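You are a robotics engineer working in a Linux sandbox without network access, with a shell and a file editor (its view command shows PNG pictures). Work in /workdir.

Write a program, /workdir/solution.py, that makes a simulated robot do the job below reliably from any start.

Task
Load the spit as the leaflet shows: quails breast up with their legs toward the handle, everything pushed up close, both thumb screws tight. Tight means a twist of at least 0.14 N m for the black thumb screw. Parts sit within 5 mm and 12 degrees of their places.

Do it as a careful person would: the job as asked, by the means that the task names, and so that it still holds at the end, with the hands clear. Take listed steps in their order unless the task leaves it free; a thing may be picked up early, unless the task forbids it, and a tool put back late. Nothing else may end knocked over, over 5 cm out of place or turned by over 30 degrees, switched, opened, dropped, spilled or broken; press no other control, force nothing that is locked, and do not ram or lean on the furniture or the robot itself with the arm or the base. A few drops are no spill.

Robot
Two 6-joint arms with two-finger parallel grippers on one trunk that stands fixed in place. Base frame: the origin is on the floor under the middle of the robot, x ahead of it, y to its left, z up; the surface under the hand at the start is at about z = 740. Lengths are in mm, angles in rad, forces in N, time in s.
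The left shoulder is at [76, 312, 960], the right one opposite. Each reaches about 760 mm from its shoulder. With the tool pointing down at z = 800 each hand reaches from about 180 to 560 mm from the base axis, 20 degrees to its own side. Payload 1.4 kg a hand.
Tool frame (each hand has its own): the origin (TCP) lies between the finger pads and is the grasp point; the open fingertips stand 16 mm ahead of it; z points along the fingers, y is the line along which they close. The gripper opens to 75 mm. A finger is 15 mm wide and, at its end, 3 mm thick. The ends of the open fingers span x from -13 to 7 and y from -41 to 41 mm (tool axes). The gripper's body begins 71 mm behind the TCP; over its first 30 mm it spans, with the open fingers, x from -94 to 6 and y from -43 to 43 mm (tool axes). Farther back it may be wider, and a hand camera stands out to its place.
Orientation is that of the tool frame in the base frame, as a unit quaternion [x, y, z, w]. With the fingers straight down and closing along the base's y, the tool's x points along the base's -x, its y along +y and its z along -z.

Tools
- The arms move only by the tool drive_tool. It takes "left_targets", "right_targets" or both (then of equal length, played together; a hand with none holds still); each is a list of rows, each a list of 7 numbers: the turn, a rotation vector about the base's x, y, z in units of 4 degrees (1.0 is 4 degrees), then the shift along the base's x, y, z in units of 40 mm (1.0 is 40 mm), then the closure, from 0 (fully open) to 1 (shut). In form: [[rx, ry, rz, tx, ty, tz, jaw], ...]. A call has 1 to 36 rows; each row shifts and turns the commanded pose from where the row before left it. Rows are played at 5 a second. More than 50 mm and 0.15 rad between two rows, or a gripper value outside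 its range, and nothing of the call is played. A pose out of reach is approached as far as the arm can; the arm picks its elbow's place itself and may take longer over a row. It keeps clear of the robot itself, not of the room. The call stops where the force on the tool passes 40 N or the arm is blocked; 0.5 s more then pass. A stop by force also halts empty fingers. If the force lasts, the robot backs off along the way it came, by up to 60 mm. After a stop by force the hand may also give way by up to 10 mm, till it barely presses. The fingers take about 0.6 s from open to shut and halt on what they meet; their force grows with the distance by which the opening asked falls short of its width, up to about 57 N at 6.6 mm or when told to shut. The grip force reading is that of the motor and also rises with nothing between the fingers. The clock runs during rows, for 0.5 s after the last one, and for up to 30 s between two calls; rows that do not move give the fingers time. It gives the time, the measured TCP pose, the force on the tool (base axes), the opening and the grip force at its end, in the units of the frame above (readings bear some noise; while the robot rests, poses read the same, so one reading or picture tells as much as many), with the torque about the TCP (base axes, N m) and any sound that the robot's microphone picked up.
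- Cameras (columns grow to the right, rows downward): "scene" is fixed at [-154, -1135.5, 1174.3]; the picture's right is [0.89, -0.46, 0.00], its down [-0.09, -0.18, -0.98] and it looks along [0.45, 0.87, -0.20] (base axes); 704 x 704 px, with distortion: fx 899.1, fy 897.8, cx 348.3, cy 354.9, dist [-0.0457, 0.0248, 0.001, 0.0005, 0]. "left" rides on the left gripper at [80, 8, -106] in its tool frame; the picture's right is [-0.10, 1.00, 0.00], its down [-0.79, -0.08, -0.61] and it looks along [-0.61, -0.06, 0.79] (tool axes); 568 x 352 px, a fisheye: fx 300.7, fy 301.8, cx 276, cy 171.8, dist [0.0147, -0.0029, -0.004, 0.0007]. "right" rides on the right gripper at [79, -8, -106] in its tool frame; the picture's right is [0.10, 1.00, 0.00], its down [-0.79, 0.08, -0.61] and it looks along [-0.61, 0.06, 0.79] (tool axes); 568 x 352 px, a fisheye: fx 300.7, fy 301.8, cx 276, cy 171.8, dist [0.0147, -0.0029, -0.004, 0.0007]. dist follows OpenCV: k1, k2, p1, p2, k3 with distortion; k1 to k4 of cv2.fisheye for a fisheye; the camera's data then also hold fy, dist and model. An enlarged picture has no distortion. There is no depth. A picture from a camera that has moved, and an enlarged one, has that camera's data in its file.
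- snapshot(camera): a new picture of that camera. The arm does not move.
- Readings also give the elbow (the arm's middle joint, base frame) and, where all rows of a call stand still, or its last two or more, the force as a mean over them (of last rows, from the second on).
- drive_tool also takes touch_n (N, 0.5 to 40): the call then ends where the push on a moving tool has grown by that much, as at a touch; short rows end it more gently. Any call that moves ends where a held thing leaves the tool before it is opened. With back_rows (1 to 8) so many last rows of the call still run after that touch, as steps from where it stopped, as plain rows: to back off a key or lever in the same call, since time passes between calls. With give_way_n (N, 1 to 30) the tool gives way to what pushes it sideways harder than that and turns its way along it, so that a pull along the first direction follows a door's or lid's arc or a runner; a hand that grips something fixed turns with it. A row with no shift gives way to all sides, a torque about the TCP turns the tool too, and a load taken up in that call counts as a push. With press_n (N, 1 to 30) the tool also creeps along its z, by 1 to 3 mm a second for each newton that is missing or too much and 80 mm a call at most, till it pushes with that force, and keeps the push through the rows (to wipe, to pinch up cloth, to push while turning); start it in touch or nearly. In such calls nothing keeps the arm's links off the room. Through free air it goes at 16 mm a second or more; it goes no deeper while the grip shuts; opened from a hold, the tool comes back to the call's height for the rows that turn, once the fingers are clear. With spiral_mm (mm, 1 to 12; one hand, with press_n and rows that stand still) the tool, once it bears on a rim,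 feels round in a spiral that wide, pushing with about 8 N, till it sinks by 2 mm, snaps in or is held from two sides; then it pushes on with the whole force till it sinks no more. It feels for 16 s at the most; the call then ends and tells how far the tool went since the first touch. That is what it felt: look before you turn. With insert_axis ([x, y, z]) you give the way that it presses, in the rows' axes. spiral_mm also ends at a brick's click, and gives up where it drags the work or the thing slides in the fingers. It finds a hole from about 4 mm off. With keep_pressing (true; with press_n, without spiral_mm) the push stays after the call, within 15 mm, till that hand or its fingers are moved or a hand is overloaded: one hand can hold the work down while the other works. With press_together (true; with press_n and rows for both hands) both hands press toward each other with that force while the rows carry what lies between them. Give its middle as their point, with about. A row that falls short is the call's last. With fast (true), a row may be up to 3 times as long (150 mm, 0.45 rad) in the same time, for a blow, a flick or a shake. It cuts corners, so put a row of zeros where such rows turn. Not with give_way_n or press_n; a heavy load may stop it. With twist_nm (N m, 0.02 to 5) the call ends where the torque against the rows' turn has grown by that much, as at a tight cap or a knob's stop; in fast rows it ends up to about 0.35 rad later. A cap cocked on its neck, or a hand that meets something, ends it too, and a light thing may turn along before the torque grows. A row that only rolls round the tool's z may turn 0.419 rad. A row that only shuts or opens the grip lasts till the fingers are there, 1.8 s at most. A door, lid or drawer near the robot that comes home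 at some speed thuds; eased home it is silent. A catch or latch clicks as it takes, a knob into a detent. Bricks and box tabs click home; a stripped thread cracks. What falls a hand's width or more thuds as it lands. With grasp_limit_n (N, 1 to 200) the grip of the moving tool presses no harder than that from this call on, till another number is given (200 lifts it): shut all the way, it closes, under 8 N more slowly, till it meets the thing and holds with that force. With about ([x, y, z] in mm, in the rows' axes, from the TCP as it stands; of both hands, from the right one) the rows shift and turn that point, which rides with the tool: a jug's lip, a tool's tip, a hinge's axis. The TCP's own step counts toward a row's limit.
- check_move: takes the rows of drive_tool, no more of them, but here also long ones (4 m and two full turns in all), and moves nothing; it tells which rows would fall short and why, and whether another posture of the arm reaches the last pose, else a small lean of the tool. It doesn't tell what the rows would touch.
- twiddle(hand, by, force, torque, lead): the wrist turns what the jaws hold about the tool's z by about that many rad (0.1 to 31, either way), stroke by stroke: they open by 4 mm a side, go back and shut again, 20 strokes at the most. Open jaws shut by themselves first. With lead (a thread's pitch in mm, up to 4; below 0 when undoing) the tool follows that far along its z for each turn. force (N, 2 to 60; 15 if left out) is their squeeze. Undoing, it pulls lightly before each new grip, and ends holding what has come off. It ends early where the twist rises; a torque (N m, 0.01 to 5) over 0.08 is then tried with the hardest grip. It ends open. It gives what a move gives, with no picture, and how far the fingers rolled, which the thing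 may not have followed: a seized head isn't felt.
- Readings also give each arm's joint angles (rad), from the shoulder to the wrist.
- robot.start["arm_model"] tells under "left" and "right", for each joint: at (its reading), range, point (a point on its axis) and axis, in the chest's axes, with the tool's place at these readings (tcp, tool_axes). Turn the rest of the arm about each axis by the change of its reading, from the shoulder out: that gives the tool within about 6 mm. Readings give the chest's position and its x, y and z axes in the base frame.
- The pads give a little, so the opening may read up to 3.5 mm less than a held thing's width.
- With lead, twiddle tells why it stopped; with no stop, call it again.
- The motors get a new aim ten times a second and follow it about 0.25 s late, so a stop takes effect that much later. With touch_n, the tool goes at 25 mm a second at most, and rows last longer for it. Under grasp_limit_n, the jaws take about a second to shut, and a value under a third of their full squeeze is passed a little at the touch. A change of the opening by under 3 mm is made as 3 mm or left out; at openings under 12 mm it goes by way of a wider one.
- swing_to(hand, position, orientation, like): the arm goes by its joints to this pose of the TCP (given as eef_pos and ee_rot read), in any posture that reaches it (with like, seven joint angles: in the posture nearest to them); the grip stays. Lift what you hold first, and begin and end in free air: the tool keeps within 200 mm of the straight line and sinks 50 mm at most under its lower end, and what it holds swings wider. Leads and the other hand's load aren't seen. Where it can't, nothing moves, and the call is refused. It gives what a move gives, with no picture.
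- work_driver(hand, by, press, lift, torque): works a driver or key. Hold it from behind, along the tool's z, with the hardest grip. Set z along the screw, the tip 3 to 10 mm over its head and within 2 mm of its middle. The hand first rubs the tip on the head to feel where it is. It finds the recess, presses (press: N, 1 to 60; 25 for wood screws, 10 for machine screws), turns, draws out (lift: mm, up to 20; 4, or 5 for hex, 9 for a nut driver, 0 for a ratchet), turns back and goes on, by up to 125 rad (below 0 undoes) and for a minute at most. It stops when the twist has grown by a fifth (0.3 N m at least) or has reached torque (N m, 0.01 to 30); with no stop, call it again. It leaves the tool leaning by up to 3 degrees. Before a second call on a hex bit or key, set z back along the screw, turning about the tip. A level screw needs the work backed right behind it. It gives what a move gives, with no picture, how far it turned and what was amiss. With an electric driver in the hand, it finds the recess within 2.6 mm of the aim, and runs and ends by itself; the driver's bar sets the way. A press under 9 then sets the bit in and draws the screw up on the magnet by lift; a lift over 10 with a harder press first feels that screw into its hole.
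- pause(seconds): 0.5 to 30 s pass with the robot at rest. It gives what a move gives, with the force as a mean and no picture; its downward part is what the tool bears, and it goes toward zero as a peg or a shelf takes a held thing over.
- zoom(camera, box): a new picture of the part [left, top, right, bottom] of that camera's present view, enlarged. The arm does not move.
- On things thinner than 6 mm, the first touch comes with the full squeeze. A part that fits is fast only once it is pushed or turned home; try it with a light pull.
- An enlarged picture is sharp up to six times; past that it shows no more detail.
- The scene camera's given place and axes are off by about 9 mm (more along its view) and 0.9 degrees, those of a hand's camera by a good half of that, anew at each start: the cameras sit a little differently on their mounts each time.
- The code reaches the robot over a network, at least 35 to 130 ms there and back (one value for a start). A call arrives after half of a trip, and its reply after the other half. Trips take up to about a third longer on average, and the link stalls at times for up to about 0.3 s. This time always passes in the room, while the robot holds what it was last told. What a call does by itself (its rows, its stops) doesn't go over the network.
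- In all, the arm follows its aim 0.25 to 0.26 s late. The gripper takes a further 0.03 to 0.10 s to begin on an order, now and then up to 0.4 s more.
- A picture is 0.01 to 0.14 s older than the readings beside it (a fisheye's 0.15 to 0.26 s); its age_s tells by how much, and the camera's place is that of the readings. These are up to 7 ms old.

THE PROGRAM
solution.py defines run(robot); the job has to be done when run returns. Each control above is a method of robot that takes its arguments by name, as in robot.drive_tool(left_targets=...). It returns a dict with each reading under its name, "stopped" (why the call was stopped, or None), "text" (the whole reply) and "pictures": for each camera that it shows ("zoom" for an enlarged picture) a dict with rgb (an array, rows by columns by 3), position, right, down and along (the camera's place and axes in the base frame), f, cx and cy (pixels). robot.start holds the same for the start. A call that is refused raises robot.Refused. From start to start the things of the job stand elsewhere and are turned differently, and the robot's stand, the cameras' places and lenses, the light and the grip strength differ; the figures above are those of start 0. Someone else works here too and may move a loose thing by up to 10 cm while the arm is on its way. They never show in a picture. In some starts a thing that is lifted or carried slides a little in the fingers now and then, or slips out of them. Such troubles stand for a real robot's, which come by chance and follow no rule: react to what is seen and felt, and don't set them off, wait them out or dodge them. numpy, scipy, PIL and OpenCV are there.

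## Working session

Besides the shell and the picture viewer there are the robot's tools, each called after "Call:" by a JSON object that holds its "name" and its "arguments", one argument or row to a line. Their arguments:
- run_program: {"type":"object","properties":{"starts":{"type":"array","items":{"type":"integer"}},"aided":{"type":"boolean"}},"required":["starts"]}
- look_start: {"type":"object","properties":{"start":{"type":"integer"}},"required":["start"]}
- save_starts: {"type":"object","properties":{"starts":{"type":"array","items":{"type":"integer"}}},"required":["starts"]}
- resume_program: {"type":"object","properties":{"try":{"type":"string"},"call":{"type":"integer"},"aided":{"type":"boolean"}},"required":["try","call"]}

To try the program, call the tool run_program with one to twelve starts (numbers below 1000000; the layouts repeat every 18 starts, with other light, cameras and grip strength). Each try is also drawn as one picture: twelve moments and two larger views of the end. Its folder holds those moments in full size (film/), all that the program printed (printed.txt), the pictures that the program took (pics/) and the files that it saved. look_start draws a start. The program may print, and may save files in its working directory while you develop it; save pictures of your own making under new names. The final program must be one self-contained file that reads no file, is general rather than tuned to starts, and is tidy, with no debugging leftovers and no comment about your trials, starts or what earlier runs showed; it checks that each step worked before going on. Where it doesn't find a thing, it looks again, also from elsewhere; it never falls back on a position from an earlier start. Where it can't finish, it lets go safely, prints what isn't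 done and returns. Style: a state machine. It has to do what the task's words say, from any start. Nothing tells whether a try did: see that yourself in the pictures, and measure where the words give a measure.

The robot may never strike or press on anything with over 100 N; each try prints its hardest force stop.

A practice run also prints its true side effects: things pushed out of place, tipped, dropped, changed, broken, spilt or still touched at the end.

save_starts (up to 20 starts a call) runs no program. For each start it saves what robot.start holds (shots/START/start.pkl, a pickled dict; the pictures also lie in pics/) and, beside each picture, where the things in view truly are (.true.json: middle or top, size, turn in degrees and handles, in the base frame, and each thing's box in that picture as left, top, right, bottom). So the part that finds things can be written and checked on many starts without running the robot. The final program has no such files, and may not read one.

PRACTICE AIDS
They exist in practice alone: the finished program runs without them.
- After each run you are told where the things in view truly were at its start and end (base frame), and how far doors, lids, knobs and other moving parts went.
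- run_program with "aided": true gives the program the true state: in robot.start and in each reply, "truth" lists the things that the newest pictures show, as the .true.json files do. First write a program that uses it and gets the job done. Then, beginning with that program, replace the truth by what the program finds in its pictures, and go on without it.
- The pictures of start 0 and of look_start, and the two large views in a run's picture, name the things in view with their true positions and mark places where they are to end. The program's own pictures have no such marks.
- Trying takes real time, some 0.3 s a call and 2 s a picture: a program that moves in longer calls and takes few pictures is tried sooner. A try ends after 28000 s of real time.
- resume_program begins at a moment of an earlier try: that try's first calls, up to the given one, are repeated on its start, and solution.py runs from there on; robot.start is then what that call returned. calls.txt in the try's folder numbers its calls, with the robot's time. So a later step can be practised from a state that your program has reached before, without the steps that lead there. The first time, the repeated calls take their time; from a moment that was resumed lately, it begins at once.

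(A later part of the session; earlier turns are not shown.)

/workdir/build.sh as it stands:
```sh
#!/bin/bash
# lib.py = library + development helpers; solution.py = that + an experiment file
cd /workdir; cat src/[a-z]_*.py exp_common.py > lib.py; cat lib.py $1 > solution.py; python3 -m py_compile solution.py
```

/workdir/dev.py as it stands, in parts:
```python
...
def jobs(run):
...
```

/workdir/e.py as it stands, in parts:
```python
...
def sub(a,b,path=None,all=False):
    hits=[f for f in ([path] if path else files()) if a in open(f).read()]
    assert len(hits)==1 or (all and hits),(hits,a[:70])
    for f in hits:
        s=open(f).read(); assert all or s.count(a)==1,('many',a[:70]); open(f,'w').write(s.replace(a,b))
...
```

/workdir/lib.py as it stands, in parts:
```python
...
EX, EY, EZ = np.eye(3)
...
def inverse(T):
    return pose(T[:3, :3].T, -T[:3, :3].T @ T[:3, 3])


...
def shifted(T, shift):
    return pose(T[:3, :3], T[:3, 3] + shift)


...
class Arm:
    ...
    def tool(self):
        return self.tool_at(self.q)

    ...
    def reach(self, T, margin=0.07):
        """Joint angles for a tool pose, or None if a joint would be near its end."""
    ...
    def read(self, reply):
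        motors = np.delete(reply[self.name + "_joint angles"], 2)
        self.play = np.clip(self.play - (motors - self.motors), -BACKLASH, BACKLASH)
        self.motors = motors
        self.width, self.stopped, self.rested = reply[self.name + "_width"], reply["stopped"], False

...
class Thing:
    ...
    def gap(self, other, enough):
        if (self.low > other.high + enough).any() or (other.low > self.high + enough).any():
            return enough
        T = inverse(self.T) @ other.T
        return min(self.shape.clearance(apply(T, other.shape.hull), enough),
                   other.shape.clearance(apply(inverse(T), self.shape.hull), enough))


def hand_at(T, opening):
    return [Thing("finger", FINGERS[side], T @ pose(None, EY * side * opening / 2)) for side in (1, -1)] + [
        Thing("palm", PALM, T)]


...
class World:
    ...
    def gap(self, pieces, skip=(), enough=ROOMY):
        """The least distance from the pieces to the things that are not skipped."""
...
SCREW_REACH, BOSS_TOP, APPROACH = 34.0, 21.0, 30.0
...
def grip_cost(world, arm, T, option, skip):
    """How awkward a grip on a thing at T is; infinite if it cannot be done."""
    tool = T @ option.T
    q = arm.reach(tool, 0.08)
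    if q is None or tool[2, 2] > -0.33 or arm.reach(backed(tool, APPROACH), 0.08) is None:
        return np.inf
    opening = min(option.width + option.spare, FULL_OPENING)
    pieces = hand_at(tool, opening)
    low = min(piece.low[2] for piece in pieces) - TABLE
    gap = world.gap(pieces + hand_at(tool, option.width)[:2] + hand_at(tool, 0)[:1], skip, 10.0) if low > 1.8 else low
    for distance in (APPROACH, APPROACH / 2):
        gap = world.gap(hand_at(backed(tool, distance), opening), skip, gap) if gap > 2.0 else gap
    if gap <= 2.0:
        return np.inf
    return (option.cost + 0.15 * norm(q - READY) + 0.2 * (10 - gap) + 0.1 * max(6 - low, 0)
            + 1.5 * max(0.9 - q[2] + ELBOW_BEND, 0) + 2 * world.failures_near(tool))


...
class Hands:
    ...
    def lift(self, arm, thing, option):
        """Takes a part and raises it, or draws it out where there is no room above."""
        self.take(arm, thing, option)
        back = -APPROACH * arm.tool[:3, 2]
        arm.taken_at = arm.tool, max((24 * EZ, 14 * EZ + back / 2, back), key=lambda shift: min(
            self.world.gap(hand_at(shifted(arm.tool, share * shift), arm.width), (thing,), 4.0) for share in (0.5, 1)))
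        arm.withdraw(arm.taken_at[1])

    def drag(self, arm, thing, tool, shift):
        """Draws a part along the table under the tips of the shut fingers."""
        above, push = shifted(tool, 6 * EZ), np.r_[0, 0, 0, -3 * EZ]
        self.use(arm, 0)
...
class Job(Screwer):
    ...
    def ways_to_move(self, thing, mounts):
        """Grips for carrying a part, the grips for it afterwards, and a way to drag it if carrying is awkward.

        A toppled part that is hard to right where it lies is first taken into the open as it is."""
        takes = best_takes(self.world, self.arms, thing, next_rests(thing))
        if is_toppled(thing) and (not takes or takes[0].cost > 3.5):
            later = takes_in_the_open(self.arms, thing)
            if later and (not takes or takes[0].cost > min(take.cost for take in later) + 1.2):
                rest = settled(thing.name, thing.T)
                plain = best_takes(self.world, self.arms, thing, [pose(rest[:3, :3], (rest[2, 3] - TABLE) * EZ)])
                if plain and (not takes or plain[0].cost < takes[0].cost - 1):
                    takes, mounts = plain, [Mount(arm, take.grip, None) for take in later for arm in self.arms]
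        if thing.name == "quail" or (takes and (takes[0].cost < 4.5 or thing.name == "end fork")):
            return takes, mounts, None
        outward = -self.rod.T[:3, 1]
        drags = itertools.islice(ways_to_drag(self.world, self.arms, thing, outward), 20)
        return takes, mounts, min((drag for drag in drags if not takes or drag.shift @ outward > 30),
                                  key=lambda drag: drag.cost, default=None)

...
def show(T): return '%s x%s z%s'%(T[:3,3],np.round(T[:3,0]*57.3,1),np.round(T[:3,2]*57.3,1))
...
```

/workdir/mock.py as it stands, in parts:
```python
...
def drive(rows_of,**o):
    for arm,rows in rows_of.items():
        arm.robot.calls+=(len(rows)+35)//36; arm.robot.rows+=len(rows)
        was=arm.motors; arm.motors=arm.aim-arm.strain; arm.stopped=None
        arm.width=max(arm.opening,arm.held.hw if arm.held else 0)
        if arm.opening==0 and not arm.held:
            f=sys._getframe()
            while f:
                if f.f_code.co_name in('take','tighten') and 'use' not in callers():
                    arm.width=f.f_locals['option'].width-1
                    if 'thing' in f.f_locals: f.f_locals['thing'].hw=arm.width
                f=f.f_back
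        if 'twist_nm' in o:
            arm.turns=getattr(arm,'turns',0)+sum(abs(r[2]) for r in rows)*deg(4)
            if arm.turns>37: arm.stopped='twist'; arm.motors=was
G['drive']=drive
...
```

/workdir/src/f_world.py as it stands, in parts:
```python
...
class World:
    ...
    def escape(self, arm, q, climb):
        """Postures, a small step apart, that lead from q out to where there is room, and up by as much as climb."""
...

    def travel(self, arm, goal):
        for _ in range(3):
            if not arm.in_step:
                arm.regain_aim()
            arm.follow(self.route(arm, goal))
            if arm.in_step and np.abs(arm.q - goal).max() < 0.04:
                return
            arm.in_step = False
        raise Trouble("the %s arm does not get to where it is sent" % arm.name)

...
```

```bash
cd /workdir && cat src/j_scan.py
```

```text
# ---------------------------------------------------------------------------
# Finding things: a map of the table made from many wide views
# ---------------------------------------------------------------------------
class Map:
    """The table from above. tint: brightness, red against green and green against blue, all against the table's."""
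    STEP, CORNER, SIZE = 2.0, np.array([180.0, -720.0]), (350, 720)

    def __init__(self, views, border=None):
        self.views = views
        self.places = self.CORNER + self.STEP * np.stack(np.indices(self.SIZE), -1)
        points = np.dstack([self.places, np.full(self.SIZE, TABLE + 8)])
        layers = np.full((*self.SIZE, 4, len(views)), 255, np.uint8)
        for k, view in enumerate(views):
            near = norm(points - view.eye) < 600
            pixels = np.full((*self.SIZE, 2), -1.0)
            pixels[near] = view.project(points[near])
            edges = norm(view.slopes(1.0))
            edges = cv2.GaussianBlur(np.clip(edges - 2.5 * np.median(edges), 0, 0.08), (0, 0), 2.5)
            shown = view.shows(pixels)
            layers[shown, :, k] = sample(np.dstack([view.rgb, 2500 * edges]), pixels)[shown].round()
        layers.sort(kind="stable")
        count = (layers[..., 3:, :] < 255).sum(-1, keepdims=True)
        known = count[..., 0, 0] >= 2
        middle = np.take_along_axis(layers, np.maximum(count - 1, 0) // 2, -1)[..., 0].astype(np.float32)
        colour = np.log(middle[..., :3] + 25)
        central = known & (np.abs(self.places - (480, 0)) < (120, 500)).all(-1)
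        colour -= np.median(colour[central if border is None else known], axis=0)
        self.tint = colour @ np.array([[1 / 3, 1, 0], [1 / 3, -1, 1], [1 / 3, 0, -1]]) * known[..., None]
        self.edges = np.minimum(middle[..., 3] / 100, 1) * known
        self.border = self.table_border(known) if border is None else border
        self.open = self.footprint([self.border[:, 0]], 12)
        self.edges *= cv2.erode(self.open, np.ones((25, 25), np.uint8), borderValue=0)

    def table_border(self, known):
        plain = known & (self.edges < 0.2) & (self.tint[..., 1:].sum(-1) < 0.27) & (self.tint[..., 0] > -0.55)
        labels = cv2.connectedComponents(cv2.erode(plain.astype(np.uint8), np.ones((7, 7), np.uint8)))[1]
        return cv2.convexHull(self.places[labels == np.bincount(labels[labels > 0]).argmax()].astype(np.float32))

    def footprint(self, outlines, grow=0.0, corner=CORNER, size=SIZE, filled=True):
        mask = np.zeros(size, np.uint8)
        for outline in outlines:
            hull = cv2.convexHull(np.rint((outline[:, 1::-1] - corner[::-1]) / self.STEP).astype(np.int32))
            cv2.fillConvexPoly(mask, hull, int(filled))
            cv2.polylines(mask, [hull], True, 1, 1 + int(2 * grow / self.STEP))
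        return mask.astype(np.float32)

    def likeness(self, tint, spread):
        """Where the map has about a tint, near edges."""
        return np.exp(-0.5 * norm((self.tint - tint) / spread) ** 2) * np.minimum(8 * cv2.blur(self.edges, (21, 21)), 1)

    def strike_out(self, thing):
        """Takes a thing out of the search; of one that parts may lie on, only its edge."""
        if thing.name == "leaflet":
            self.open *= 1 - self.footprint([apply(thing.T, [(-210, 0, 0), (210, 0, 0), (290, 400, 0), (-290, 400, 0)])], 10)
        elif thing.name in ("stand", "holder", "tray"):
            self.edges *= 1 - self.footprint([apply(thing.T, thing.shape.pieces[0])], 9, filled=False)
        elif thing.low[2] < TABLE + 25:
            self.open *= 1 - self.footprint([apply(thing.T, piece) for piece in thing.shape.pieces], 8)

    def spots(self, score, pieces, yaws, contrast=1.0, least=0.1, apart=30):
        """Yields level poses at which the pieces cover much of a score and their surroundings little, best first."""
        half = int((max(norm(piece[:, :2]).max() for piece in pieces) + 14) / self.STEP)
        window = np.full(2, -half * self.STEP), (2 * half + 1,) * 2
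        best, which = np.zeros(self.SIZE, np.float32), np.zeros(self.SIZE)
        for yaw in yaws:
            inner, outer = (self.footprint([piece @ turn(yaw * EZ).T for piece in pieces], grow, *window) for grow in (0, 12))
            kernel = inner / inner.sum() - contrast * (outer - inner) / (outer - inner).sum()
            response = cv2.filter2D(score.astype(np.float32), -1, kernel, borderType=cv2.BORDER_CONSTANT)
            best, which = np.maximum(best, response), np.where(response > best, yaw, which)
        while (best * self.open).max() > least:
            peak = np.unravel_index((best * self.open).argmax(), self.SIZE)
            best[norm(self.places - self.places[peak]) < apart] = 0
            yield pose(turn(which[peak] * EZ), np.r_[self.places[peak], TABLE])

    def spots_of(self, name):
        """Yields the likely places of a part that has a colour of its own; without a name, of anything with edges."""
        if name in ("quail", "handle"):
            return self.spots(self.likeness(*TINTS[name]), kind_of(name).shape.pieces, HALF_CIRCLE[::5], 0.7, 0.12, 40)
        score, contrast = (self.likeness(*TINTS[name]), 0.7) if name else (self.edges * self.open, 0.4)
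        return self.spots(score, upright(lathe([(0, 12)])), [0.0], contrast, 0.12, 22)

    def views_at(self, point, count):
        """The nearest views that show a point."""
        return sorted((view for view in self.views if view.shows(view.project(point[None]), 12)[0]),
                      key=lambda view: norm(view.eye - point))[:count]


TINTS = {"stand": ((-0.69, -0.21, 0.02), (0.25, 0.08, 0.08)), "holder": ((0, -0.43, -0.25), (0.3, 0.15, 0.12)),
         "bearing": ((-0.3, 0.16, 0.56), (0.35, 0.12, 0.2)), "handle": ((-0.34, 0.26, 0.21), (0.25, 0.09, 0.09)),
         "quail": ((0.1, 0.1, 0.035), (0.2, 0.035, 0.04)), "screw": ((-0.9, 0, 0), (0.35, 0.09, 0.09))}
HALF_CIRCLE = np.arange(60) * np.pi / 60
TO_THE_RIGHT = np.arange(-12, 13) * 0.04 - np.pi / 2


def find_stand(chart):
    for spot in chart.spots(chart.likeness(*TINTS["stand"]), STAND.pieces[:1], TO_THE_RIGHT[9:16]):
        T, found = search(STAND, swung(shifted(spot, ROD_HEIGHT * EZ), EZ, np.arange(-3, 4) * 0.04), grid([30, 14, 16]),
                          chart.views_at(spot[:3, 3], 10), (0.02, 0.02, 0.05, 8, 8, 8), spans=(5, 4, 3, 2))
        if found > 0.35:
            return T
    raise Missing("the stand is not seen")


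def find_furniture(chart, rod):
    """The leaflet, the holder and the tray, as far as they are in view."""
    brightness = cv2.blur(chart.tint[..., 0], (5, 15))
    brightening = np.clip((np.roll(brightness, -11, 0) - np.roll(brightness, 11, 0)) / 0.25, 0, 1) * chart.edges
    things = []
    for name, shape, height, score, pieces, yaws in (
            ("leaflet", LEAFLET, 0, brightening * (chart.places[..., 0] > rod.place[0] - 40),
             [block((-210, -1, 0), (210, 1, 0)).reshape(-1, 3)], TO_THE_RIGHT),
            ("holder", HOLDER, 9, chart.likeness(*TINTS["holder"]), HOLDER.pieces, HALF_CIRCLE),
            ("tray", TRAY, 7, chart.edges, TRAY.pieces[1:], HALF_CIRCLE)):
        for spot in itertools.islice(chart.spots(score * chart.open, pieces, yaws, 0.2, 0.5), 1):
            T, _ = search(shape, swung(shifted(spot, height * EZ), EZ, (0, -0.025, 0.025)), grid([12, 12, 0]),
                          chart.views_at(spot[:3, 3], 14), (0.005, 0.005, 0.04, 8, 8, 1.5), 1, spans=(5, 4, 3, 2))
            things.append(Thing(name, shape, T))
            chart.strike_out(things[-1])
    return things


def levelling(points):
    """The move of the frame that brings points, which lie on the table, to the table's height."""
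    middle = np.mean(points, 0)
    rows, heights = np.c_[np.ones(len(points)), (points - middle)[:, :2]], points[:, 2] - TABLE
    plane = np.array([np.median(heights), 0, 0])
    for scale in (6, 3, 2, 2):
        weighted = rows.T / (1 + ((heights - rows @ plane) / scale) ** 2) ** 2
        plane = np.linalg.solve(weighted @ rows + np.diag([0, 1, 1]) / 0.012 ** 2, weighted @ heights)
    return shifted(turned(np.eye(4), np.array([-plane[2], plane[1], 0]), middle), -plane[0] * EZ)


FORKS = ["end fork", "double fork"]
PARTS = collections.Counter({"quail": 3, "handle": 1, "bearing": 1, "screw": 2, "end fork": 2, "double fork": 2})


class Finder(Hands):
    """Finding the spit and its parts."""

    def __init__(self, robot):
        super().__init__(robot)
        self.rod = self.length = None

    def move_frame(self, move, views=()):
        for view in views:
            view.T = move @ view.T
        for thing in self.world.things[1:]:
            thing.put(move @ thing.T)
        for arm in self.arms:
            arm.base = move @ arm.base

    def look_round(self):
        """Calibrates the arms and finds the stand; returns the views."""
        self.world, self.rod = World(), None
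        for arm in self.arms:
            arm.regain_aim()
        shots = survey(self.arms)
        calibrate(self.arms, shots)
        views = [shot[3] for shot in shots]
        T = find_stand(Map(views))
        self.rod = Thing("rod", ROD, T)
        self.world.things += [Thing("stand", STAND, T), self.rod]
        self.move_frame(levelling(apply(T, [-ROD_HEIGHT * EZ])), views)
        return views

    def level(self):
        """Sets the frame level with the table that the parts lie on."""
        feet = [thing.place - (kind_of(thing.name).rests[0][2, 3] + 4 * (thing.name == "quail")) * EZ
                for thing in self.world.named(*PARTS)]
        self.move_frame(levelling(np.array(feet + [self.rod.place - ROD_HEIGHT * EZ])))

    def look_again(self):
        """Looks over the whole table for the parts that are not where they were thought to be."""
        for arm in self.arms:
            self.use(arm, FULL_OPENING)
        for arm in self.arms:
            self.world.travel(arm, SURVEY_JOINTS[0])
        self.take_stock(self.chart_table([shot[3] for shot in survey(self.arms)]))

    def look_near(self, place):
        """Looks round a place for the parts that are not where they were thought to be."""
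        arm, point, views = self.nearest_arm(place), np.r_[place[:2], TABLE + 15], []
        self.use(arm, FULL_OPENING)
        for _ in range(5):
            self.world.travel(arm, self.world.viewpoint(arm, point, (), [unit(point - view.eye) for view in views], 240))
            views.append(arm.snapshot())
        chart = self.chart(views, self.world.border)
        chart.open *= norm(chart.places - place[:2]) < 170
        self.take_stock(chart, trusting=True)

    def chart(self, views, border=None):
        tall = [thing for thing in self.world.things[1:] if thing.high[2] > TABLE + 75 and thing.name != "leaflet"]
        for view in views:
            view.cover(tall, TABLE + 25)
        return Map(views, border)

    def chart_table(self, views):
        """Maps the whole table and places the furniture on it."""
        chart, world = self.chart(views), self.world
        world.border = chart.border
        world.things = [thing for thing in world.things if thing.name not in ("leaflet", "holder", "tray")]
        world.things += find_furniture(chart, self.rod)
        return chart

    def take_stock(self, chart, trusting=False):
        """Forgets the parts that have gone from their places, and finds those that are lacking.

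        If trusting, a clear fit to the map's views will do for a part with a colour of its own.
        Any other find is checked from close by."""
        world, doubtful = self.world, []
        for thing in self.on_table():
            near = world.screen(chart.views_at(thing.place, 7), thing.place, 50, [thing])
            if len(near) > 3 and locate(thing.name, [thing.T], grid([4, 4, 0]), near, lying(thing.name))[1] < 0.28:
                world.things.remove(thing)
        for thing in world.things[1:]:
            chart.strike_out(thing)
        for name in ("quail", "handle", "bearing", "screw", None):
            for spot in itertools.islice(chart.spots_of(name), PARTS[name] + 2 if name else 12):
                names = [lacking for lacking in self.lacking() if name in (lacking, None)]
                near = chart.views_at(spot[:3, 3], 7)
                if names and len(near) > 2:
                    found, thing = self.identify(spot[:3, 3], names, near)
                    if found > 0.45:
                        chart.strike_out(thing)
                    if trusting and name and found > 0.48 + 0.06 * (name == "screw"):
                        world.things.append(thing)
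                    else:
                        doubtful.append((found + 0.1 * bool(name), thing.place if found > 0.4 else spot[:3, 3]))
        tried = []
        for _, place in sorted(doubtful, key=lambda entry: -entry[0]):
            place, names = np.r_[place[:2], TABLE], self.lacking()
            known = tried + [thing.place for thing in self.on_table()]
            if names and len(tried) < 3 + 2 * len(names) + len(known) * trusting and \
                    all(norm((place - other)[:2]) > 24 for other in known):
                tried.append(place)
                names = sorted(set(names + FORKS * any(name in FORKS for name in names)))
                with contextlib.suppress(Trouble):
                    found, thing = self.identify(place, names, self.close_views(place + 16 * EZ, 150, 3))
                    if found > kind_of(thing.name).sure + 0.06 * (thing.name in FORKS):
                        world.things.append(thing)

    def on_table(self):
        return [thing for thing in self.world.named(*PARTS) if thing.low[2] < TABLE + 25]

    def lacking(self):
        return list(PARTS - collections.Counter(thing.name for thing in self.world.things))

    def identify(self, spot, names, views):
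        """The named part that fits best near a spot and is not known yet, after the share of its edges found."""
        fits = []
        for name in names:
            found, T = fit_at_spot(name, spot, self.world.screen(views, spot, 70), name in self.upset)
            thing = Thing(name, kind_of(name).shape, T)
            new = all(norm(thing.place - other.place) > 15 for other in self.on_table())
            fits.append((found * (new and self.world.gap([thing], enough=1.0) > -8), thing))
        return max(fits, key=lambda entry: entry[0])

    def measure_rod(self):
        stand, = self.world.named("stand")
        ends = []
        for arm, shape, s, size, reach in ((self.arms[0], COLLAR, 0, 110, [8, 8, 6]),
                                           (self.arms[1], ROD_END, ROD_LENGTH, 130, [26, 14, 8])):
            guess = self.rod.T @ pose(None, s * EX)
            views = self.close_views(apply(guess, (-15 if s else 10, 0, 0)), size, 3, [self.rod], arm)
            T, found = search(shape, [guess], grid(reach), views, (0.02, 0.01, 0.03, 8, 8, 8))
            if found < 0.35:
                raise Trouble("the rod is not seen clearly")
            ends.append(T[:3, 3])
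        along = unit(ends[1] - ends[0])
        self.length = norm(ends[1] - ends[0])
        self.rod.put(pose(axes_from(np.cross(EZ, along), np.cross(along, np.cross(EZ, along))), ends[0]))
        stand.put(self.rod.T)
```

```bash
cd /workdir && cat t35.py; cat dev.py | head -60; ls; ls runs 2>/dev/null | tail -15
```

```text
from dev import *
J=jobs('046_start0')
for c in (533,573,636):
    j,s=J[c]; arm=j.arms[0]; W=j.world
    T=pose(turn(np.arctan2(-49.6,-28.7)*EZ),(330,220,761.5+22))@arm.grasp
    goal=arm.reach(T,.04); print(c,show(arm.tool),'gap',W.arm_gap(arm,arm.q),W.arm_gap(arm,goal),arm.q*57.3,goal*57.3)
    t0=time.time(); out=W.escape(arm,arm.q,100); print(' escape',len(out),W.arm_gap(arm,out[-1]),arm.tool_at(out[-1])[:3,3],'%.1fs'%(time.time()-t0))
    print([(t.name,t.place.round()) for t in W.things if norm(t.place-arm.tool[:3,3])<250])
    t0=time.time()
    try: p=W.route(arm,goal); print(' rows',len(p),min(W.arm_gap(arm,q) for q in p),[arm.tool_at(q)[:3,3].round() for q in p[::4]])
    except Trouble as e: print(' ',e)
    print(' %.1fs'%(time.time()-t0))
import os; os.environ.setdefault('OMP_NUM_THREADS','1')
from lib import *
import pickle,mont,sys,time
np.set_printoptions(precision=1,suppress=True,linewidth=220)
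def V(d):
    v=View.__new__(View); v.__dict__.update(d); v._slopes={}; v.maps={}; return v
def tri(eyes,rays):
    A=np.eye(3)-rays[:,:,None]*rays[:,None,:]
    p=np.linalg.solve(A.sum(0),(A@eyes[...,None]).sum(0))[:,0]
    return p,norm((A@(p-eyes)[...,None])[...,0])
def load(run): return pickle.load(open(f'/workdir/runs/{run}/out.pkl','rb'))
def ip(u): return tuple(int(round(x)) for x in u)
class Fake: pass
def arms_of(D):
    rb=Fake(); rb.start=D['start']; arms=[Arm(rb,'left',1),Arm(rb,'right',-1)]
    for a in arms: a.calibration=D['cal'][a.name]
    return arms
def draw(v,items,scale=1):
    im=cv2.resize(v.rgb[...,::-1],None,fx=scale,fy=scale,interpolation=cv2.INTER_CUBIC)
    for shape,T in items:
        p,u,n=edges_in_view(shape,T,v)
        for a in u: cv2.circle(im,ip((a+.5)*scale*8-4),8,(0,0,255),-1,cv2.LINE_AA,3)
    return im
def flat(p,yaw): return pose(turn([0,0,yaw]),p)
def yawof(T): return np.degrees(np.arctan2(T[1,0],T[0,0]))
def fit_each(shape,T,vs,spread):
    """fit per view shifts by moving each camera sideways"""
    out=[]
    for v in vs:
        Ti,f=fit(shape,T,[v],[1e-3]*3+[6,6,6],spans=(6,6,4,2.5,1.5,1,.8),view_slack=.01)
        d=Ti[:3,3]-T[:3,3]; ray=unit(T[:3,3]-v.eye); out.append(((d-ray*(d@ray)),d@ray,f))
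    return out
def edge_score(shape,T,vs):
    tot=0;n=0
    for v in vs:
        Ti,_=fit(shape,T,[v],[.01]*3+[2,2,2],spans=(1.5,.8,.6),view_slack=.01)
        p,u,nn=edges_in_view(shape,Ti,v); s=v.scale(T[:3,3]); o,c=edge_offsets(v,u,nn,1.0*s)
        tot+=(c*np.exp(-(o/s/.35)**2)).sum(); n+=len(o)
    return tot/n
def tune(make,p,sets,step=.5,rounds=2):
    p=dict(p); sc=lambda p:np.mean([edge_score(make(**p),T,vs) for T,vs in sets]); best=sc(p)
    for r in range(rounds):
        for k in p:
            for s in (step,-step):
                while True:
                    q=dict(p); q[k]+=s; v=sc(q)
                    if v<=best: break
                    p,best=q,v
        print(round(best,3),p,flush=True); step/=2
    return p

import glob
def fitcase(path):
    D=load_state(path); folder=os.path.dirname(path)
    pics=sorted(glob.glob(folder+'/pics/*.png'),key=lambda f:int(os.path.basename(f).split('_')[0])); pics=[f for f in pics if not os.path.basename(f).startswith('000')]
    calls=[int(l.split()[0]) for l in open(folder+'/calls.txt') if 'zoom' in l or 'snapshot' in l]; m=dict(zip(calls[::-1],pics[::-1]))
    for v in D['views']:
        v.rgb=cv2.imread(m[v.call])[...,::-1].copy(); v.blind=np.unpackbits(v.blind)[:v.rgb.shape[0]*v.rgb.shape[1]].reshape(v.rgb.shape[:2])>0
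    return D
def job_at(t):
L
__pycache__
build.sh
dev.py
e.py
ed1.py
ed2.py
ed3.py
ed4.py
ed5.py
ed6.py
ed7.py
exp10.py
exp5.py
exp6.py
exp7.py
exp8.py
exp9.py
exp_common.py
layouts.py
lg.py
lib.py
lint.py
m1.txt
m2.py
m2.txt
mj.py
mock.py
mont.py
mp.py
o1.txt
o2.txt
old
pics
q1.py
q2.py
q3.py
q4.py
q5.py
q6.py
q7.py
qb.py
qe.py
qm.py
qm2.py
qm3.py
qo.py
qt.py
qt2.py
qt3.py
qt4.py
qt5.py
qt6.py
qv.py
runs
screw_dev.py
shots
show_truth.py
skills_dev.py
solution.py
src
start0
state
surveys
t1.py
t10.py
t11.py
t12.py
t13.py
t14.py
t15.py
t16.py
t17.py
t18.py
t19.py
t2.py
t20.py
t21.py
t22.py
t23.py
t24.py
t25.py
t26.py
t27.py
t3.py
t30.py
t31.py
t32.py
t33.py
t34.py
t35.py
t36.py
t4.py
t5.py
t5m.py
t6.py
t7.py
t8.py
t9.py
tv.py
v
045_start17
045_start2
045_start4
045_start5
045_start7
046_start0
046_start1
046_start12
046_start13
046_start15
046_start17
046_start2
046_start4
046_start7
046_start9
```

```bash
cd /workdir && cat > t37.py <<'E'
from dev import *
J=jobs('046_start0')
for c in (533,573):
    j,s=J[c]; arm=j.arms[0]; W=j.world
    print(c,s,show(arm.tool),arm.q*57.3,'held',show(arm.held_pose),'rod',show(j.rod.T))
    for dz in range(0,130,10):
        T=shifted(arm.tool,dz*EZ); q=arm.reach(T,.02)
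        pieces=hand_at(T,arm.width)+[Thing('q',arm.held.shape,T@inverse(arm.grasp))]
        near=sorted((min(p.gap(t,14.),14.),p.name,t.name) for p in pieces for t in W.things if t is not arm.held)[:2]
        print(dz,None if q is None else q*57.3,near)
E
timeout 100 python3 t37.py
```

```text
533 recover [553.8  76.9 788.1] x[  4.   56.3 -10. ] z[ 13.9 -10.6 -54.6] [ 26.6  64.3  53.   46.1  86.2 -65.6] held [552.5  72.1 778.4] x[ -4.7 -57.1  -0.8] z[ 1.7 -1.  57.3] rod [536.3 340.8 821.1] x[ -0.1 -57.3   0. ] z[ 0.   0.  57.3]
0 [ 26.6  64.3  52.9  46.1  86.2 -65.6] [(np.float64(6.2098955584684745), 'q', 'rod'), (np.float64(10.924712481989776), 'finger', 'rod')]
10 [ 26.6  63.5  52.1  47.7  86.2 -65.6] [(np.float64(0.09720618198542752), 'q', 'rod'), (np.float64(8.786503088143423), 'finger', 'rod')]
20 [ 26.6  62.8  51.1  49.4  86.2 -65.6] [(np.float64(-7.970358020963484), 'q', 'rod'), (np.float64(6.277835830575114), 'finger', 'rod')]
30 [ 26.6  62.2  50.   51.1  86.2 -65.6] [(np.float64(-13.270142986719755), 'q', 'rod'), (np.float64(4.4736375494195055), 'finger', 'rod')]
40 [ 26.6  61.7  48.8  52.9  86.2 -65.6] [(np.float64(-13.333245566594819), 'q', 'rod'), (np.float64(2.286832487531308), 'finger', 'rod')]
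50 [ 26.6  61.2  47.4  54.8  86.2 -65.6] [(np.float64(-10.651604034495621), 'q', 'rod'), (np.float64(0.09896443380394615), 'finger', 'rod')]
60 [ 26.7  60.8  45.8  56.7  86.2 -65.6] [(np.float64(-4.305587474403854), 'q', 'rod'), (np.float64(-0.12172266958722844), 'finger', 'rod')]
70 [ 26.7  60.5  44.   58.8  86.2 -65.5] [(np.float64(3.715108015123647), 'q', 'rod'), (np.float64(8.664557702845471), 'finger', 'rod')]
80 [ 26.7  60.4  42.   61.   86.2 -65.5] [(np.float64(9.154820170362939), 'q', 'rod'), (14.0, 'finger', 'bearing')]
90 [ 26.7  60.4  39.7  63.3  86.2 -65.5] [(14.0, 'finger', 'bearing'), (14.0, 'finger', 'bearing')]
100 [ 26.8  60.5  37.1  65.7  86.3 -65.4] [(14.0, 'finger', 'bearing'), (14.0, 'finger', 'bearing')]
110 [ 26.8  60.8  34.1  68.4  86.3 -65.4] [(14.0, 'finger', 'bearing'), (14.0, 'finger', 'bearing')]
120 [ 26.9  61.4  30.5  71.3  86.3 -65.3] [(14.0, 'finger', 'bearing'), (14.0, 'finger', 'bearing')]
573 recover [559.7  69.5 796.6] x[-5.7 57.  -2.2] z[ 18.6  -0.2 -54.2] [ 30.5  70.2  40.5  53.5  98.7 -54.8] held [562.6  66.  784.5] x[ -9.7 -56.5   0.8] z[-0.1  0.9 57.3] rod [536.3 340.8 821.1] x[ -0.1 -57.3   0. ] z[ 0.   0.  57.3]
0 [ 30.5  70.2  40.6  53.4  98.7 -54.8] [(np.float64(0.5915945342502198), 'finger', 'rod'), (np.float64(4.616216388640282), 'q', 'rod')]
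10 [ 30.5  69.6  39.4  55.2  98.7 -54.8] [(np.float64(-0.9272712356239552), 'finger', 'rod'), (np.float64(0.020027056388222775), 'q', 'rod')]
20 [ 30.5  69.1  38.1  57.   98.7 -54.7] [(np.float64(-4.903163641726394), 'q', 'rod'), (np.float64(-2.4168535910402245), 'finger', 'rod')]
30 [ 30.5  68.7  36.6  58.9  98.8 -54.7] [(np.float64(-5.046637268269478), 'q', 'rod'), (np.float64(-3.65322893899215), 'finger', 'rod')]
40 [ 30.6  68.5  34.7  61.   98.8 -54.7] [(np.float64(-5.075611816695584), 'q', 'rod'), (np.float64(-2.326215093339017), 'finger', 'rod')]
50 [ 30.6  68.4  32.6  63.2  98.8 -54.7] [(np.float64(-3.4706690848628914), 'finger', 'rod'), (np.float64(-0.9229234558948427), 'q', 'rod')]
60 [ 30.6  68.4  30.1  65.6  98.8 -54.6] [(np.float64(3.5048939402128063), 'q', 'rod'), (np.float64(6.45980466021263), 'finger', 'rod')]
70 None [(np.float64(9.422577960191518), 'q', 'rod'), (14.0, 'finger', 'bearing')]
80 None [(14.0, 'finger', 'bearing'), (14.0, 'finger', 'bearing')]
90 None [(14.0, 'finger', 'bearing'), (14.0, 'finger', 'bearing')]
100 None [(14.0, 'finger', 'bearing'), (14.0, 'finger', 'bearing')]
110 None [(14.0, 'finger', 'bearing'), (14.0, 'finger', 'bearing')]
120 None [(14.0, 'finger', 'bearing'), (14.0, 'finger', 'bearing')]
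```

```bash
cd /workdir && diff old/src_ctx13/f_world.py src/f_world.py
```

```text
74,75c74,75
<     def escape(self, arm, q):
<         """Postures, a small step apart, that lead from q out to where there is room."""
---
>     def escape(self, arm, q, climb):
>         """Postures, a small step apart, that lead from q out to where there is room, and up by as much as climb."""
78c78
<         sizes = np.repeat([0.08, 9.0], 3)
---
>         sizes, enough = np.repeat([0.08, 9.0], 3), ROOMY + 0.3 * climb
81,82c81,82
<         for _ in range(120):
<             if not queue or best[0] >= ROOMY:
---
>         for _ in range(120 + climb):
>             if not queue or best[0] >= enough:
84,86c84,86
<             _, _, offset, way, gap = heapq.heappop(queue)
<             best = max(best, (gap, way), key=lambda entry: entry[0])
<             for move in offset + moves if gap < ROOMY else ():
---
>             _, _, offset, way, worth = heapq.heappop(queue)
>             best = max(best, (worth, way), key=lambda entry: entry[0])
>             for move in offset + moves if worth < enough else ():
92c92,93
<                     heapq.heappush(queue, (0.1 * len(way) - room - 0.07 * move[3:] @ out, len(seen), move, way + [q], room))
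---
>                     worth = room + 0.3 * np.clip(move[5], 0, climb)
>                     heapq.heappush(queue, (0.1 * len(way) - worth - 0.07 * move[3:] @ out, len(seen), move, way + [q], worth))
108c109
<     def route(self, arm, goal):
---
>     def route(self, arm, goal, climb=0):
110c111
<         out, back = self.escape(arm, arm.q), self.escape(arm, goal)
---
>         out, back = self.escape(arm, arm.q, climb), self.escape(arm, goal, climb)
134c135,137
<         raise Trouble("no clear way for the %s arm" % arm.name)
---
>         if climb:
>             raise Trouble("no clear way for the %s arm" % arm.name)
>         return self.route(arm, goal, 100)
137a141,142
>             if not arm.in_step:
>                 arm.regain_aim()
139c144
<             if arm.in_step:
---
>             if arm.in_step and np.abs(arm.q - goal).max() < 0.04:
141c146
<             arm.regain_aim()
---
>             arm.in_step = False
```

```bash
cd /workdir && cat e.py && cat > ed8.py <<'E'
from e import *
import shutil
old=open('old/src_ctx13/f_world.py').read(); new=open('src/f_world.py').read()
a=old.index('    def escape('); b=old.index('    def travel(')
new=new[:new.index('    def escape(')]+old[a:b]+new[new.index('    def travel('):]
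open('src/f_world.py','w').write(new)
sub('''    gap = world.gap(pieces + hand_at(tool, option.width)[:2] + hand_at(tool, 0)[:1], skip, 10.0) if low > 1.8 else low
''','''    pieces += [finger for width in np.arange(option.width, -1, -14 * 2) for finger in hand_at(tool, width)[:2]]
    gap = world.gap(pieces + hand_at(tool, 0)[:1], skip, 10.0) if low > 1.8 else low
'''.replace('14 * 2','28'))
sub('''        back = -APPROACH * arm.tool[:3, 2]
        arm.taken_at = arm.tool, max((24 * EZ, 14 * EZ + back / 2, back), key=lambda shift: min(
            self.world.gap(hand_at(shifted(arm.tool, share * shift), arm.width), (thing,), 4.0) for share in (0.5, 1)))
''','''        back = -APPROACH * arm.tool[:3, 2]

        def room(shift):
            pieces = [piece for share in (0.5, 1) for piece in hand_at(shifted(arm.tool, share * shift), arm.width)]
            return self.world.gap(pieces + [Thing("", thing.shape, shifted(arm.held_pose, shift))], (thing,), 4.0)

        arm.taken_at = arm.tool, max((24 * EZ, 14 * EZ + back / 2, back), key=room)
''')
sub('''        if thing.name == "quail" or (takes and (takes[0].cost < 4.5 or thing.name == "end fork")):''',
'''        if takes and (takes[0].cost < 4.5 or thing.name in ("quail", "end fork")):''')
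E
python3 ed8.py && sed -i "s/in('take','tighten')/in('take','turn_knob')/; s/if who.f_code.co_name=='insert': dist=.*/if who.f_code.co_name=='insert': dist=3+LEAD_IN/; s/arm.stopped='twist'/arm.stopped='torque grew'/" mock.py && ./build.sh exp9.py && python3 lint.py; (timeout 500 python3 mock.py 0 2 12 > m1.txt 2>&1 &) ; timeout 500 python3 mock.py 1 9 15 > m2.txt 2>&1; sleep 5; cat m1.txt m2.txt
```

```text
import glob
def files(): return sorted(glob.glob('/workdir/src/*.py'))
def sub(a,b,path=None,all=False):
    hits=[f for f in ([path] if path else files()) if a in open(f).read()]
    assert len(hits)==1 or (all and hits),(hits,a[:70])
    for f in hits:
        s=open(f).read(); assert all or s.count(a)==1,('many',a[:70]); open(f,'w').write(s.replace(a,b))
def cut(a,b,new):
    """replace from a up to (not including) b"""
    hits=[f for f in files() if a in open(f).read()]; assert len(hits)==1,(hits,a[:70])
    s=open(hits[0]).read(); assert s.count(a)==1,('many',a); i=s.index(a); j=s.index(b,i+1) if b else len(s); open(hits[0],'w').write(s[:i]+new+s[j:])
unused globals []
unknown attrs ['CORNER', 'SIZE', 'STEP']
unused attrs ['__doc__', 'advance', 'back_off', 'change_hands', 'close_up', 'fetch', 'find_parts', 'gauge', 'give_up', 'inspect', 'recover', 'review', 'set_screw', 'shoot', 'turn_screw']
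bad call take 1002
long lines []
== layout 0 [540. 340. 820.]
   transfer double fork [498. 107.] -> [ 470. -165.] clear 4s
   transfer double fork [611. 239.] -> [470. -60.] clear 3s
   transfer bearing [511. 169.] -> [470.  45.] fetch 6s
   spike left look 0.56 z [  0.   36.9 -43.8]
   spike left look 0.56 z [  0.   36.9 -43.8]
   spike left look 0.56 z [  0.   36.9 -43.8]
   transfer end fork [468.1 509.1] -> [ 470. -165.] fetch 2s
   transfer screw [392.9 171.9] -> [365. 150.] fetch 1s
   swing left tilt 0.15 2.75
   transfer screw [397.  570.4] -> [400. 150.] fetch 4s
   swing right tilt 0.70 2.16
   end None 9 2 changes 5 calls 677 rows 6040 pics 140 cpu 50 routes 162 5s
== layout 2 [590. 290. 820.]
   transfer bearing [452. 380.] -> [505.  10.] fetch 4s
   spike left look -0.34 z [ 16.9  41.1 -36.1]
   spike right look -0.01 z [-32.4  35.5 -31.2]
   transfer double fork [542. 157.] -> [505. -95.] fetch 4s
   spike right look 0.33 z [-16.9  18.8 -51.4]
   transfer end fork [689.7 433.8] -> [ 505. -165.] fetch 2s
   transfer handle [ 592. -299.] -> [ 505. -165.] fetch 3s
   swing left tilt 0.50 2.16
   transfer screw [481.5 230.5] -> [505.  10.] fetch 1s
   swing right tilt 0.90 1.96
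   end None 9 2 changes 5 calls 670 rows 5814 pics 133 cpu 59 routes 148 4s
== layout 12 [640. 340. 820.]
   transfer double fork [609.   7.] -> [575.  45.] clear 4s
   transfer end fork [500.9 514. ] -> [435. 185.] fetch 3s
   spike left look -0.34 z [ 16.9  41.1 -36.1]
   lift cost 3.5 quail right fetch
   spike left look -0.34 z [ 16.9  35.3 -41.9]
   transfer double fork [519. 404.] -> [575.  80.] fetch 3s
   transfer quail [455. -22.] -> [ 575. -130.] fetch 1s
   spike right look 0.28 z [-16.9  28.6 -46.7]
   transfer end fork [525.8 295.9] -> [575.  10.] fetch 2s
   transfer screw [440.2 494.9] -> [435. 150.] fetch 1s
   swing left tilt 0.90 1.96
   transfer screw [458.5 102.2] -> [435. 115.] fetch 1s
   swing right tilt 1.10 1.57
   end None 9 2 changes 5 calls 733 rows 5921 pics 141 cpu 61 routes 160 4s
== layout 1 [490. 240. 820.]
   transfer bearing [350. 442.] -> [365. -25.] fetch 6s
   transfer end fork [314.2 338.6] -> [330. -25.] fetch 3s
   spike left look 0.56 z [  0.   43.  -37.8]
   spike left look 0.56 z [  0.   43.  -37.8]
   transfer double fork [453. 172.] -> [365. -25.] fetch 8s
   spike right look 0.33 z [-16.9   0.  -54.7]
   transfer end fork [426.3 351. ] -> [400. -25.] fetch 4s
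   swing left tilt 0.15 2.75
   transfer screw [264.8 212.2] -> [365.  10.] fetch 2s
   swing right tilt 0.15 2.75
   end None 9 2 changes 3 calls 618 rows 5654 pics 133 cpu 92 routes 150 4s
== layout 9 [540. 140. 820.]
   lift cost 5.6 double fork left transfer
   transfer double fork [583.  13.] -> [ 365. -130.] clear 7s
   spike right look -0.01 z [-32.4  30.5 -36.2]
   spike right look 0.33 z [-16.9   0.  -54.7]
   spike right look 0.58 z [  0.    0.  -57.3]
   transfer end fork [ 494.8 -168.5] -> [ 400. -130.] fetch 4s
   transfer handle [ 626. -556.] -> [ 400. -130.] fetch 2s
   transfer screw [415.5 244.7] -> [400.  10.] fetch 1s
   swing left tilt 0.50 2.36
   transfer screw [492.9 203. ] -> [400. -95.] fetch 2s
   swing right tilt 0.30 2.75
   end None 9 2 changes 2 calls 607 rows 5367 pics 131 cpu 105 routes 143 4s
== layout 15 [490. 340. 820.]
   transfer screw [566.5 184.7] -> [365. 150.] clear 1s
   spike left look 0.57 z [  0.   23.4 -52.3]
   spike left look 0.57 z [  0.   23.4 -52.3]
   transfer double fork [390. 478.] -> [ 400. -130.] fetch 2s
   spike left look 0.57 z [  0.   23.4 -52.3]
   transfer end fork [564.8  86.4] -> [ 400. -130.] fetch 4s
   swing left tilt 0.15 2.75
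   swing right tilt 0.70 2.55
   end None 9 2 changes 4 calls 595 rows 5566 pics 129 cpu 72 routes 141 3s
```

```bash
cd /workdir && sed -i 's/^STOP_AT=None; MAX_TROUBLES=.*/STOP_AT=None; MAX_TROUBLES=12; SHORT=[]; LIMIT=7000/' exp9.py && ./build.sh exp9.py && head -3 exp9.py && cp -r src old/src_047 && df -h /workdir | tail -1 && free -m && du -sh runs state && pgrep -fa python | head
```

```text
STOP_AT=None; MAX_TROUBLES=12; SHORT=[]; LIMIT=7000
def shorten():
/dev/vda        252G  7.8G   74G  10% /
               total        used        free      shared  buff/cache   available
Mem:            3984         298        3750          13         119        3686
Swap:              0           0           0
4.2G	runs
1.2G	state
```

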